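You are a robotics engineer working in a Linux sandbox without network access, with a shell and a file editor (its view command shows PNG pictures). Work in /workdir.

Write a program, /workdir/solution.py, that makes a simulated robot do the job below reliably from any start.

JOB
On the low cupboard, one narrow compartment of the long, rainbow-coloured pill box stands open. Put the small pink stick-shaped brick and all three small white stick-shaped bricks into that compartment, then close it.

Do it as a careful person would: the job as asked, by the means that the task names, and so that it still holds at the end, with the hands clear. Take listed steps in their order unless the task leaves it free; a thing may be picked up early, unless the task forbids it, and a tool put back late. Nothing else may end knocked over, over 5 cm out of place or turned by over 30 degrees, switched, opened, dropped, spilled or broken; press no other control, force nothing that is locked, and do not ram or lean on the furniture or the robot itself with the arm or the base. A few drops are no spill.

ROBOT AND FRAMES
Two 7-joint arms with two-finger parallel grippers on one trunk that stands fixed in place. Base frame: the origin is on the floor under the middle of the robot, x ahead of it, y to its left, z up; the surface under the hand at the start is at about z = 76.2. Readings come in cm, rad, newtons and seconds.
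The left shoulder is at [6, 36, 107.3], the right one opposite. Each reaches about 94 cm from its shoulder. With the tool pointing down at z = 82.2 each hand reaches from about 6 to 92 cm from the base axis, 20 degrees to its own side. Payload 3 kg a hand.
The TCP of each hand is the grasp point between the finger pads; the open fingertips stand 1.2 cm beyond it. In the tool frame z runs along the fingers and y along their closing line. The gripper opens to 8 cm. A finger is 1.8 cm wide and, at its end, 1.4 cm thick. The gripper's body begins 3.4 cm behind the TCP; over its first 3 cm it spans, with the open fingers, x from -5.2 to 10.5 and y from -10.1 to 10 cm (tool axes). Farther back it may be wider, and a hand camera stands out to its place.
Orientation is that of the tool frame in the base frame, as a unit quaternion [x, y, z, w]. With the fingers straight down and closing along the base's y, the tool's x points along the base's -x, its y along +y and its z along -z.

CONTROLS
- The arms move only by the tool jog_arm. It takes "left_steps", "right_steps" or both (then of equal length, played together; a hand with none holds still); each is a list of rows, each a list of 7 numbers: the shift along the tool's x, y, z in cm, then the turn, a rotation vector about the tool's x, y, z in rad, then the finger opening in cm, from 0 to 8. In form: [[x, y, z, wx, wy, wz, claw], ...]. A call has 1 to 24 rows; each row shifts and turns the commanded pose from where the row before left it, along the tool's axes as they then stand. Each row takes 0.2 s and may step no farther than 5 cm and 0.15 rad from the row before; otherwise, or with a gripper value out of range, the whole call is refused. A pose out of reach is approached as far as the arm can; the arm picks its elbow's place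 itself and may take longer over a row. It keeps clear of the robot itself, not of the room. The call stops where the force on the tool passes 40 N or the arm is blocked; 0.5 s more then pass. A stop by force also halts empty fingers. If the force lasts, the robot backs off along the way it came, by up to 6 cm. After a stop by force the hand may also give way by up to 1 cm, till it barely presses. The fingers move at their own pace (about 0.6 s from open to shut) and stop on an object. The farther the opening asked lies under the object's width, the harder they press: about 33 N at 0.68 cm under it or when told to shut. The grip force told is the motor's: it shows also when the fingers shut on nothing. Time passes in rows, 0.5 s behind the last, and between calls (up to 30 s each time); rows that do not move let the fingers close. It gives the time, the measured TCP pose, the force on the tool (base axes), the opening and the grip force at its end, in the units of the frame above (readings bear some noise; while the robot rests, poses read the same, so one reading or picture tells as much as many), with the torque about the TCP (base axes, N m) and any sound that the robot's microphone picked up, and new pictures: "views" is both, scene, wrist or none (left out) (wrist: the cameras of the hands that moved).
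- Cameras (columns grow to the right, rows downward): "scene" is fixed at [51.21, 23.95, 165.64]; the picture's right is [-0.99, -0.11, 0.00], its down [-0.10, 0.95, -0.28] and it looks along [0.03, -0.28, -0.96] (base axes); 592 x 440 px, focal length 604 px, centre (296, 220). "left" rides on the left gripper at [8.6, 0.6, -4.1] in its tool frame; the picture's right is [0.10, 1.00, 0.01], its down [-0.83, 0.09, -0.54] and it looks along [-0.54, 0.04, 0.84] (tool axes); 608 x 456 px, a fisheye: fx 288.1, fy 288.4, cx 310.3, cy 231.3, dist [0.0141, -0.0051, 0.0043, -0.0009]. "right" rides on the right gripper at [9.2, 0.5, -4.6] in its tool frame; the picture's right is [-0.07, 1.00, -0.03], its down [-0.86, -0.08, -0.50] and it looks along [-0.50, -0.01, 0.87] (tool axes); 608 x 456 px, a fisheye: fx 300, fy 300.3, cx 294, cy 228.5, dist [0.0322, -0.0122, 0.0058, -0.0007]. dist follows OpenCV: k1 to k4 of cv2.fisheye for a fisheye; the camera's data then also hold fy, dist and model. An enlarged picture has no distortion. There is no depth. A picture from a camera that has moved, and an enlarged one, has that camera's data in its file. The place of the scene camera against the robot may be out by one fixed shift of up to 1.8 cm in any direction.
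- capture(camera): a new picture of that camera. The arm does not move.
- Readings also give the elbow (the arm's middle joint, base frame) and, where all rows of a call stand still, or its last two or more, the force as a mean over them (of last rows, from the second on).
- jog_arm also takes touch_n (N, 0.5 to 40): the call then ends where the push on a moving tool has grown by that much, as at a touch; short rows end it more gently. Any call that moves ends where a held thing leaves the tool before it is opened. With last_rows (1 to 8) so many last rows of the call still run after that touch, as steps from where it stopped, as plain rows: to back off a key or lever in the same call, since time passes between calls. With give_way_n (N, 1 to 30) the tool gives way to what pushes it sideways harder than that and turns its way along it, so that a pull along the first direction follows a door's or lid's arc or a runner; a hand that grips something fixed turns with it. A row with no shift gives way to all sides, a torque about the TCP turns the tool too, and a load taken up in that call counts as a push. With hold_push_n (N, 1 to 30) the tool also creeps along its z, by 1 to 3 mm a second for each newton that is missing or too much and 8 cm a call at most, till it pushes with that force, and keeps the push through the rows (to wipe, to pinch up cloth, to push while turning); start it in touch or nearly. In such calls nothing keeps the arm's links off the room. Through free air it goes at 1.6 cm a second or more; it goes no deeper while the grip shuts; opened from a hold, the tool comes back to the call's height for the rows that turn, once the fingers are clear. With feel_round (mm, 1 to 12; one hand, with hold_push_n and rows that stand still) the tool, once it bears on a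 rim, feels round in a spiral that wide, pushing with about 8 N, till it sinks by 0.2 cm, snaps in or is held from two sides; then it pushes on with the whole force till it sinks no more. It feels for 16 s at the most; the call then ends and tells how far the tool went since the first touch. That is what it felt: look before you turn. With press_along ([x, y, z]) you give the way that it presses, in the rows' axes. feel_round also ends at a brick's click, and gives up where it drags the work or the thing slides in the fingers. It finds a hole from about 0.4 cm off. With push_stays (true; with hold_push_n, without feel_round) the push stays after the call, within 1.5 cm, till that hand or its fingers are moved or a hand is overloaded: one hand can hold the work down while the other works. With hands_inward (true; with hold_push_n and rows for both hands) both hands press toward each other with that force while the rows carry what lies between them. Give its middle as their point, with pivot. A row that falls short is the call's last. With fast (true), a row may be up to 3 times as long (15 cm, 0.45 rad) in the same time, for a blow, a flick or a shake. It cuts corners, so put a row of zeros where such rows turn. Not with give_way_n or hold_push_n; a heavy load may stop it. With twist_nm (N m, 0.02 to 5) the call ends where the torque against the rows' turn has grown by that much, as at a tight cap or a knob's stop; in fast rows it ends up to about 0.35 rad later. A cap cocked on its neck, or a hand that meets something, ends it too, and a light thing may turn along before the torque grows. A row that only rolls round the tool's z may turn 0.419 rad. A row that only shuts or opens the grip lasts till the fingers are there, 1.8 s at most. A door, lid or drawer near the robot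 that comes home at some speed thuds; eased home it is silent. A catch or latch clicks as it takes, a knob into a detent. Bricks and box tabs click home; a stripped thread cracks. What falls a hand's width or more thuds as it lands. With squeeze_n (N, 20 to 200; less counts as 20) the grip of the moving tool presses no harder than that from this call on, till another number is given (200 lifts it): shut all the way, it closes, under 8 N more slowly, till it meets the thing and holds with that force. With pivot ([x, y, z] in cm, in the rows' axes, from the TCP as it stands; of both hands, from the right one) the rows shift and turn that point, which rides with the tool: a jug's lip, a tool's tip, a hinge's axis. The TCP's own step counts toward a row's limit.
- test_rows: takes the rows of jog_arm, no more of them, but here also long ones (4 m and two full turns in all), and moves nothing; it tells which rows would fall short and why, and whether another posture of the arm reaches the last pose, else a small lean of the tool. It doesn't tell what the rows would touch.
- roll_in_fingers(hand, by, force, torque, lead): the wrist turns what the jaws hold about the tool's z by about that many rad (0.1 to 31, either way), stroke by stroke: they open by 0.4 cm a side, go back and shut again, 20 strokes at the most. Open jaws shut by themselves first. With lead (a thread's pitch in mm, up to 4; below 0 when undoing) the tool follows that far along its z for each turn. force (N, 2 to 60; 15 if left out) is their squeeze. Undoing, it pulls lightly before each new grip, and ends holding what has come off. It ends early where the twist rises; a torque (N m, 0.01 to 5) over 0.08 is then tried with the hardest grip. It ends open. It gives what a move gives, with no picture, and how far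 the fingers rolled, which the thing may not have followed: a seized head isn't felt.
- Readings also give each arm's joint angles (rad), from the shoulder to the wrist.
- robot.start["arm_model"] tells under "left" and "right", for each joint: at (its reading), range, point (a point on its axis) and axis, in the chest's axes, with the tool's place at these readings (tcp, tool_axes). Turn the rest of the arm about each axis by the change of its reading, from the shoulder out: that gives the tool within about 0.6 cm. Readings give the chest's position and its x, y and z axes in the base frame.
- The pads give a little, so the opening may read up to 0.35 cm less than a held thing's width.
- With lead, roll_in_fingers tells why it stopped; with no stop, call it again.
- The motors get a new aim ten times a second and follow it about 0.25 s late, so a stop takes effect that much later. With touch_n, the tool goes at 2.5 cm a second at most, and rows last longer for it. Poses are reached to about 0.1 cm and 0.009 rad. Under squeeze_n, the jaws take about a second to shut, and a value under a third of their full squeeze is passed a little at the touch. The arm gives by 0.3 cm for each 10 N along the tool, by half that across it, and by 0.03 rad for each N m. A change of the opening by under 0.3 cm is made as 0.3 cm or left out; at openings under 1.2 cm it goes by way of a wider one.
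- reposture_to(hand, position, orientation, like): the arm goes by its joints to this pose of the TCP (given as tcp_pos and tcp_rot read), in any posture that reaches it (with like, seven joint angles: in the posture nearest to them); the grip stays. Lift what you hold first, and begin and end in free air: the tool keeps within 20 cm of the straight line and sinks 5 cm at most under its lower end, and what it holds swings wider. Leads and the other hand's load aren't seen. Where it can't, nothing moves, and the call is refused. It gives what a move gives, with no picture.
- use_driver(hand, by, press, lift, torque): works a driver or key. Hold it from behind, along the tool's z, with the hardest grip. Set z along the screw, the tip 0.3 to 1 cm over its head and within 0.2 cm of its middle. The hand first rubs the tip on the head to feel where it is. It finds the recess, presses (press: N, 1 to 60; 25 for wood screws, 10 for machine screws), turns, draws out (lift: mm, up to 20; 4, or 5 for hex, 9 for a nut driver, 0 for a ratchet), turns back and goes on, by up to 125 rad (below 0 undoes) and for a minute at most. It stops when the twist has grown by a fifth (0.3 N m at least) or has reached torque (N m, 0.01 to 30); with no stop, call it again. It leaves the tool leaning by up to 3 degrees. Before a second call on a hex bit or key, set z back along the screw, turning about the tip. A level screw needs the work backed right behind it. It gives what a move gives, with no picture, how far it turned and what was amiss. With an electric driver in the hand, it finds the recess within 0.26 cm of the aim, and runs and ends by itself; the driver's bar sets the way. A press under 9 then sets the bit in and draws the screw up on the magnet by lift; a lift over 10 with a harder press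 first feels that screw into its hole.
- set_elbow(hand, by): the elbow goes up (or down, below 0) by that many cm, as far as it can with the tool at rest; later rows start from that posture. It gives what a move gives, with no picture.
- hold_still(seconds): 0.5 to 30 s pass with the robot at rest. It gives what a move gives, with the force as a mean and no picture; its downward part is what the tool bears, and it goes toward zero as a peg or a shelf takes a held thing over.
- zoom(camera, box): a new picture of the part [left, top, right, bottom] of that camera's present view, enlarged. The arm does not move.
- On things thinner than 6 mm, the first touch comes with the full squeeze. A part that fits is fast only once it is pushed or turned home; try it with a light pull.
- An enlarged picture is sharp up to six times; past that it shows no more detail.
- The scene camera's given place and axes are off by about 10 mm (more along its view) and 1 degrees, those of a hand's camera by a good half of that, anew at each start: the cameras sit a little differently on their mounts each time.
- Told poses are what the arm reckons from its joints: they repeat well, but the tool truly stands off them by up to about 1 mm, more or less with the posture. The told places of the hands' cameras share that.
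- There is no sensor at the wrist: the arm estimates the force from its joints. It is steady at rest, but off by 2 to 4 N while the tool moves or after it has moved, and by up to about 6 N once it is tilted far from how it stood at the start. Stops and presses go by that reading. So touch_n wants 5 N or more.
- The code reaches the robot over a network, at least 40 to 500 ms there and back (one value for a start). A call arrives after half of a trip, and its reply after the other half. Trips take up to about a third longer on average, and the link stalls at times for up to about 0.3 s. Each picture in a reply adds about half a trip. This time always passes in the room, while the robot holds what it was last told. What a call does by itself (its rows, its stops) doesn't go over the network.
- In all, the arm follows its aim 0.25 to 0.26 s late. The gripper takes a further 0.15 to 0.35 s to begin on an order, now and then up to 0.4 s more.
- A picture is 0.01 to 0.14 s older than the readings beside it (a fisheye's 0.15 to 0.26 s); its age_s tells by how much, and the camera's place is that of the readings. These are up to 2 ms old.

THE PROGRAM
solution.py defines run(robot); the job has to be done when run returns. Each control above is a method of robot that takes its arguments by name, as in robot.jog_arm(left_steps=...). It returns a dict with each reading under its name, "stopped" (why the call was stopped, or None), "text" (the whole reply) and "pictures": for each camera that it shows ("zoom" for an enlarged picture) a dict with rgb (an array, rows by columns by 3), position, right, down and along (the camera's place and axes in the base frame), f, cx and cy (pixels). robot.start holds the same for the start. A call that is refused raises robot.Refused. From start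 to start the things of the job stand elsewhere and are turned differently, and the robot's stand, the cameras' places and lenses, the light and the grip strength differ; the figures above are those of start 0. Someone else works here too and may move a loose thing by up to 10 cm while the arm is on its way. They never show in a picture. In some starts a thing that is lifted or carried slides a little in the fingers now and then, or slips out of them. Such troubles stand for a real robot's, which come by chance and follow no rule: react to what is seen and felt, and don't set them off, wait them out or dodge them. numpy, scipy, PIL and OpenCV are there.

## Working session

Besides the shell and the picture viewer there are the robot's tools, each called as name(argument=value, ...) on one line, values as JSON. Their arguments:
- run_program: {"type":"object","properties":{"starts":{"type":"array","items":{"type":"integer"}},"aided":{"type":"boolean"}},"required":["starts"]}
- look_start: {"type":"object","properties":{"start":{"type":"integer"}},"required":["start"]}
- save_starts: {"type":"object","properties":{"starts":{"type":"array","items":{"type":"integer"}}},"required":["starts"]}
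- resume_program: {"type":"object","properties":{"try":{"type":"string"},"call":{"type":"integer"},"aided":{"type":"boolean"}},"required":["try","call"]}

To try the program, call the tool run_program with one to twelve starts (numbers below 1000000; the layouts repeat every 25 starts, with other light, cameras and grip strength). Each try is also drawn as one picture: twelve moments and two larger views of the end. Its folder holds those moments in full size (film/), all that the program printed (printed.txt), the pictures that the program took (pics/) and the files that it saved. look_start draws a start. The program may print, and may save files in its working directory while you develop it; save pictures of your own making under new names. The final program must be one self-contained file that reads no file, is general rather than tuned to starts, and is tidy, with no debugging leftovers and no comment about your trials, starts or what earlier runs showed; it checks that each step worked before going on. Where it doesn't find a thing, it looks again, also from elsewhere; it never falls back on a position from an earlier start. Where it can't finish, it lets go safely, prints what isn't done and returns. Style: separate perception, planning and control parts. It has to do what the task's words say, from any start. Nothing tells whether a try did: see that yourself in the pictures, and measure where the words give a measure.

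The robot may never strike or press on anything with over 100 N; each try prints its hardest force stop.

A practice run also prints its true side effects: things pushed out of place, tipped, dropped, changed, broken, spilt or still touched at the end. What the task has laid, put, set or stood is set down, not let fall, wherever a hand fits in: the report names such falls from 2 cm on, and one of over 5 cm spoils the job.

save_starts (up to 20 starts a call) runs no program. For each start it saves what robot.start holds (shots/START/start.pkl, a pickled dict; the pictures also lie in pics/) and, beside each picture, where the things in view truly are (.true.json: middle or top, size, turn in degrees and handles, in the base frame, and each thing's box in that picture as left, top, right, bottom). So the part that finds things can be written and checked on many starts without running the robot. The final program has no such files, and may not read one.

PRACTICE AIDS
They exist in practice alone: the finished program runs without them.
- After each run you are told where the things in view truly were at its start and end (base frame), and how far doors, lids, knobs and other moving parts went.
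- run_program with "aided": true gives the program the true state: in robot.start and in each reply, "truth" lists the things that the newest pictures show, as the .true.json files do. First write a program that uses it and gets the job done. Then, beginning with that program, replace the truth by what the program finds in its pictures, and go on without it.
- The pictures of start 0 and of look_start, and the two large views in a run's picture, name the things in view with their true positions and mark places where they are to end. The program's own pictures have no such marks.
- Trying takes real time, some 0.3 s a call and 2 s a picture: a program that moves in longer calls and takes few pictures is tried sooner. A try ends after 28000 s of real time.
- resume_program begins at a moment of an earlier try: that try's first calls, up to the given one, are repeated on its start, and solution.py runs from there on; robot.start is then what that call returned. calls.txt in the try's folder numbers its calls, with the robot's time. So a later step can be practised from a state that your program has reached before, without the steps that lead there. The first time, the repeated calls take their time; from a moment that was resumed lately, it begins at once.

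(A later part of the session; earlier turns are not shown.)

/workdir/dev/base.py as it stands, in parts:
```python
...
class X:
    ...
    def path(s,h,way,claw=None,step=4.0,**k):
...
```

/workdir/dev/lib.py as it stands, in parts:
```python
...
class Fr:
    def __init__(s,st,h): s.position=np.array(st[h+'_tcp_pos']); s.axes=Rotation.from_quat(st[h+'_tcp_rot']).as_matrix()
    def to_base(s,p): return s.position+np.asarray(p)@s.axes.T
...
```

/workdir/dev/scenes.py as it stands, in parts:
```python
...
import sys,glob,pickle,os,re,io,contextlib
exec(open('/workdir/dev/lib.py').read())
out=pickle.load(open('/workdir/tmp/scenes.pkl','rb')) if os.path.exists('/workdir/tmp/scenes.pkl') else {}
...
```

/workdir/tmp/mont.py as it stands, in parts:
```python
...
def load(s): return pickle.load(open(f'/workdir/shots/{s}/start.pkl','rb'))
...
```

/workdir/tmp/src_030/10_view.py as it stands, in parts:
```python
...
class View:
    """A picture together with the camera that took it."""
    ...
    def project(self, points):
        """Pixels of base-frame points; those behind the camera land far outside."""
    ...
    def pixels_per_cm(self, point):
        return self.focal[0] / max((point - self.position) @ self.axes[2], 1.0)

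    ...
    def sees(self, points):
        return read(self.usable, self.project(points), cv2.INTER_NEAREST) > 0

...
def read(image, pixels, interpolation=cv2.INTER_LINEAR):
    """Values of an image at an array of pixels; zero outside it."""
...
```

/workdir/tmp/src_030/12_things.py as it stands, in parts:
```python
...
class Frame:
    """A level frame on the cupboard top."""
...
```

View /workdir/tmp/a.png

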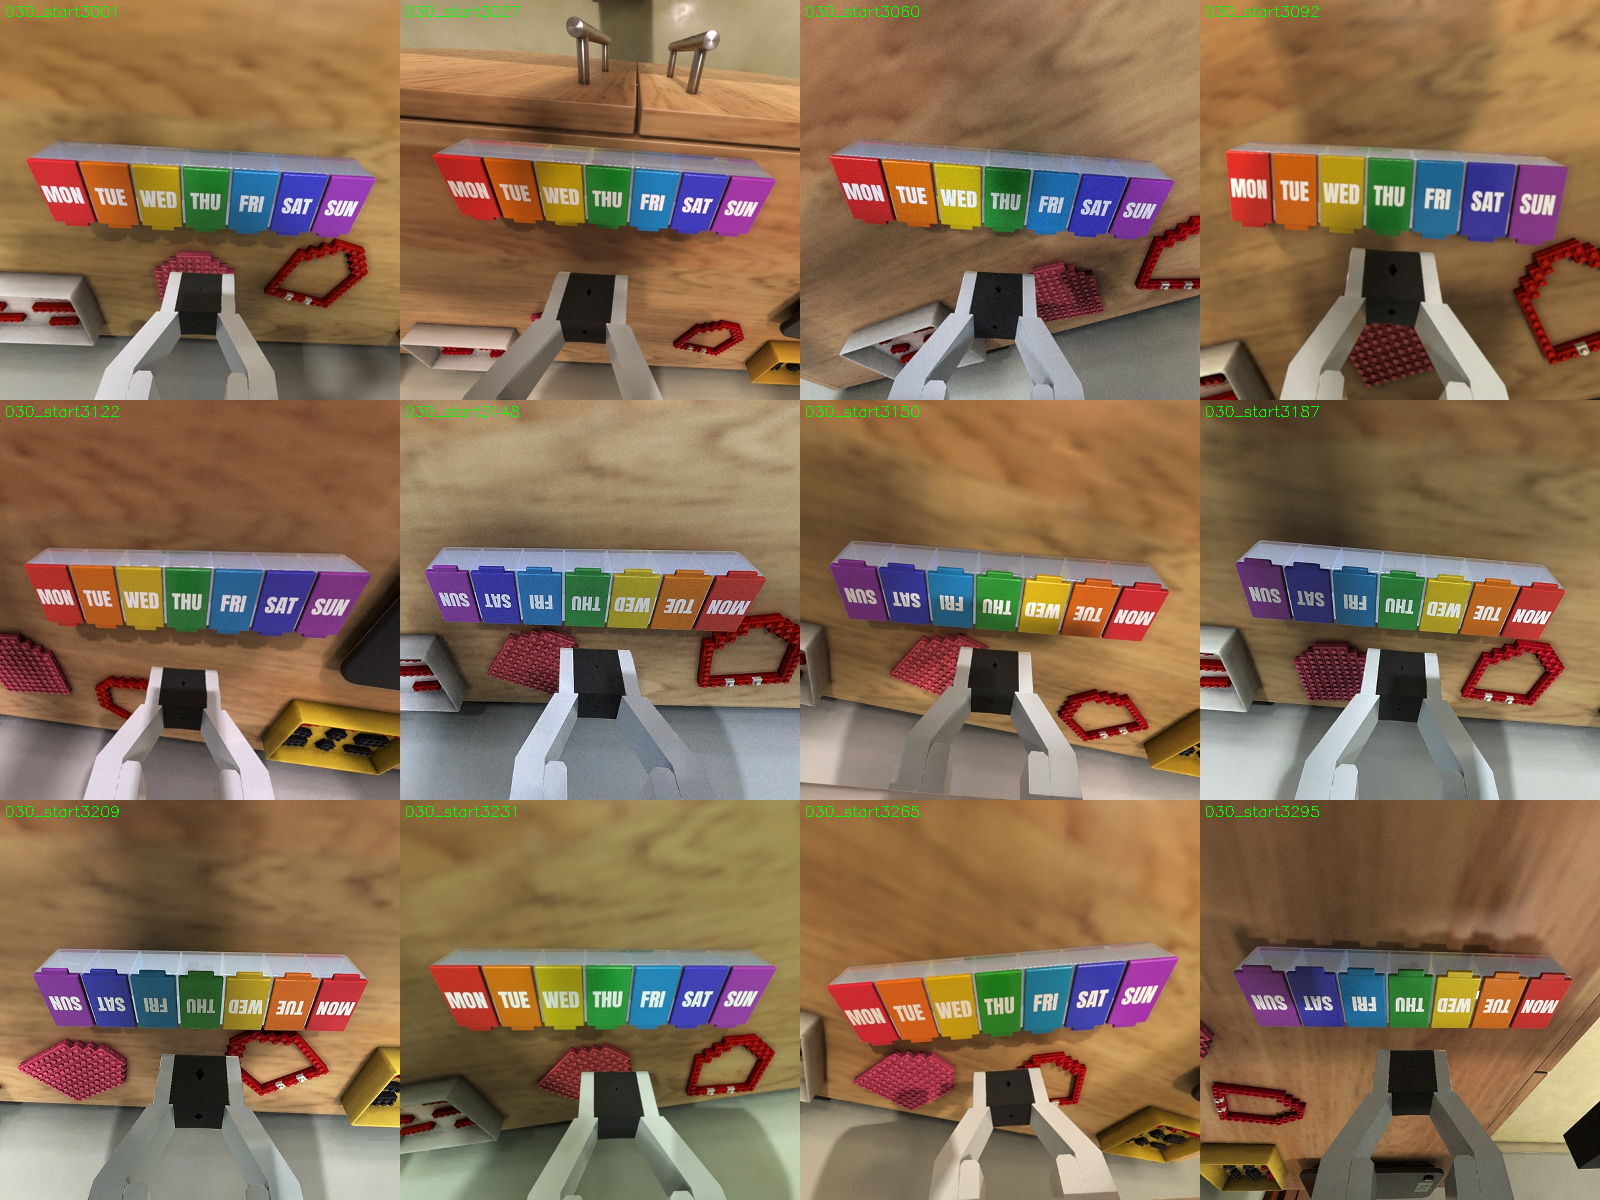

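View /workdir/tmp/b.png

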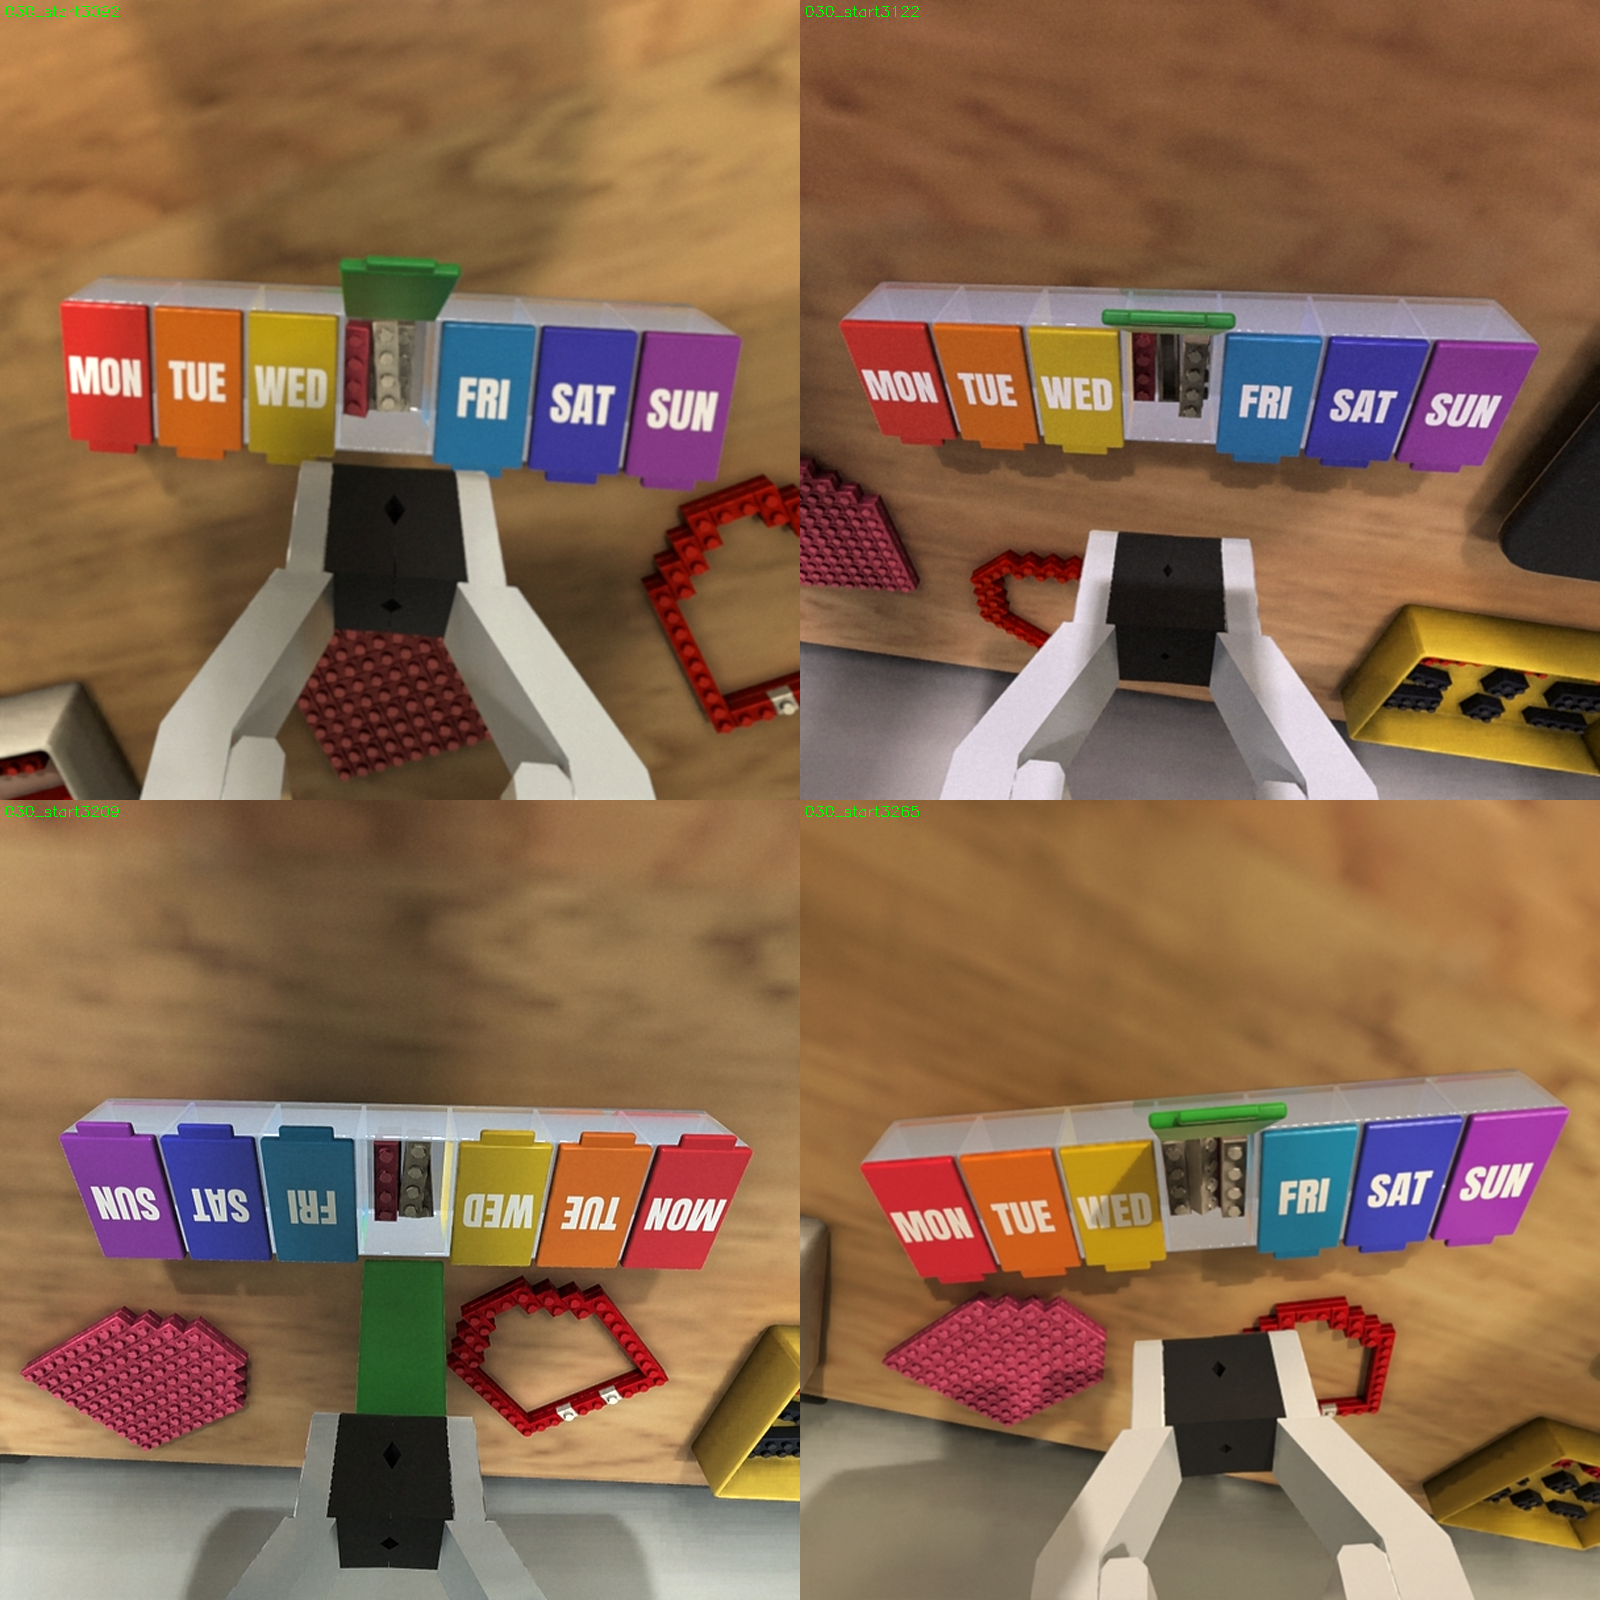

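```bash
cd /workdir && cat > tmp/seq.py <<'E'
exec(open('/workdir/dev/lib.py').read())
B={'3092':([47.0,-36.1,75.2],68),'3122':([51.7,15.4,76.6],92),'3209':([60.2,13.9,75.9],-85),'3265':([68.7,3.7,75.2],166)}
rows=[]
for s,(o,yaw) in B.items():
    fs=sorted(glob.glob(f'/workdir/runs/030_start{s}/pics/*.png'),key=lambda f:int(os.path.basename(f).split('_')[0])); T=[]
    for f in fs[:-1]:
        j=f[:-4]+'.json'
        if not os.path.exists(j): continue
        p=json.load(open(j)); 
        if 'position' not in p: continue
        d=np.linalg.norm(np.array(p['position'])-o)
        if d>22: continue
        p['rgb']=cv2.imread(f); v=View(p); F=Frame(np.array(o),np.radians(yaw))
        if not v.sees(F.to_base([[-8,0,2],[8,0,2]])).all(): continue
        px=v.project(F.to_base([0,0,1.5])); r=int(3*v.pixels_per_cm(F.origin))
        im=cv2.getRectSubPix(p['rgb'],(2*r,2*r),tuple(px)); im=cv2.resize(im,(300,300),interpolation=cv2.INTER_CUBIC)
        im=np.clip(im*min(3,240/np.percentile(im,99)),0,255).astype(np.uint8); cv2.putText(im,s+':'+os.path.basename(f)[:3],(4,16),0,.5,(0,255,0),1); T.append(im)
    print(s,len(T)); T=T[-5:]; rows.append(np.hstack(T+[np.zeros((300,300,3),np.uint8)]*(5-len(T))))
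cv2.imwrite('/workdir/tmp/a.png',np.vstack(rows))
E
python tmp/seq.py; ls runs/030_start3265/pics | tail -8
```

```text
3092 5
3122 5
3209 5
3265 5
129_zoom.json
129_zoom.png
130_zoom.json
130_zoom.png
136_zoom.json
136_zoom.png
146_zoom.json
146_zoom.png
```

View /workdir/tmp/a.png

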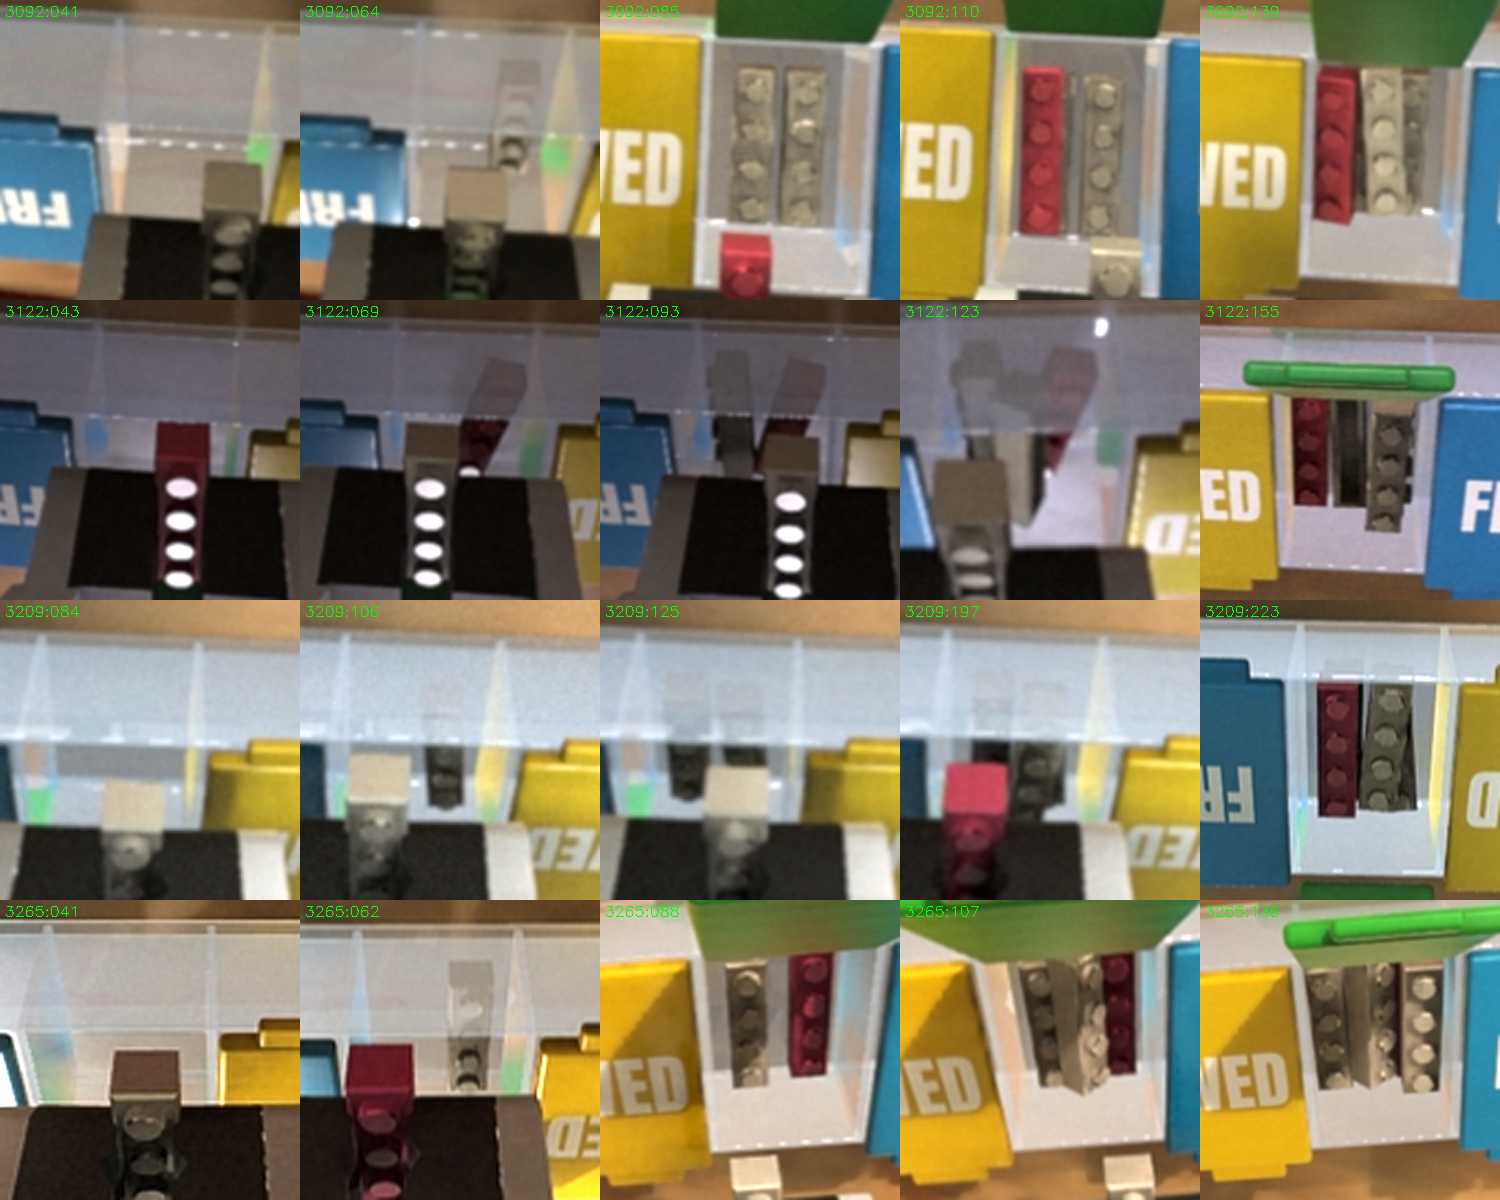

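```bash
cd /workdir && cmp solution.py tmp/solution_030.py && echo same && grep -nE "^(import|from) " solution.py && tail -5 solution.py && grep -H Looking runs/030_*/printed.txt | cut -c1-170
```

```text
same
10:import contextlib
11:import copy
12:import itertools
13:from dataclasses import dataclass, field, replace
14:from functools import partial
16:import cv2
17:import numpy as np
18:from scipy.optimize import least_squares
19:from scipy.spatial.transform import Rotation

def run(robot):
    job = Job(robot)
    job.carry_out()
    print(job.report())
runs/030_start3027/printed.txt:Looking again: a pink brick is not where it was seen
runs/030_start3150/printed.txt:Looking again: a white brick is not where it was seen
runs/030_start3209/printed.txt:Looking again: a white brick is not where it was seen
runs/030_start3209/printed.txt:Looking again: the right hand stopped short: stopped in row 12 (right hand): the held thing left the tool; the commanded pose is now the me
```

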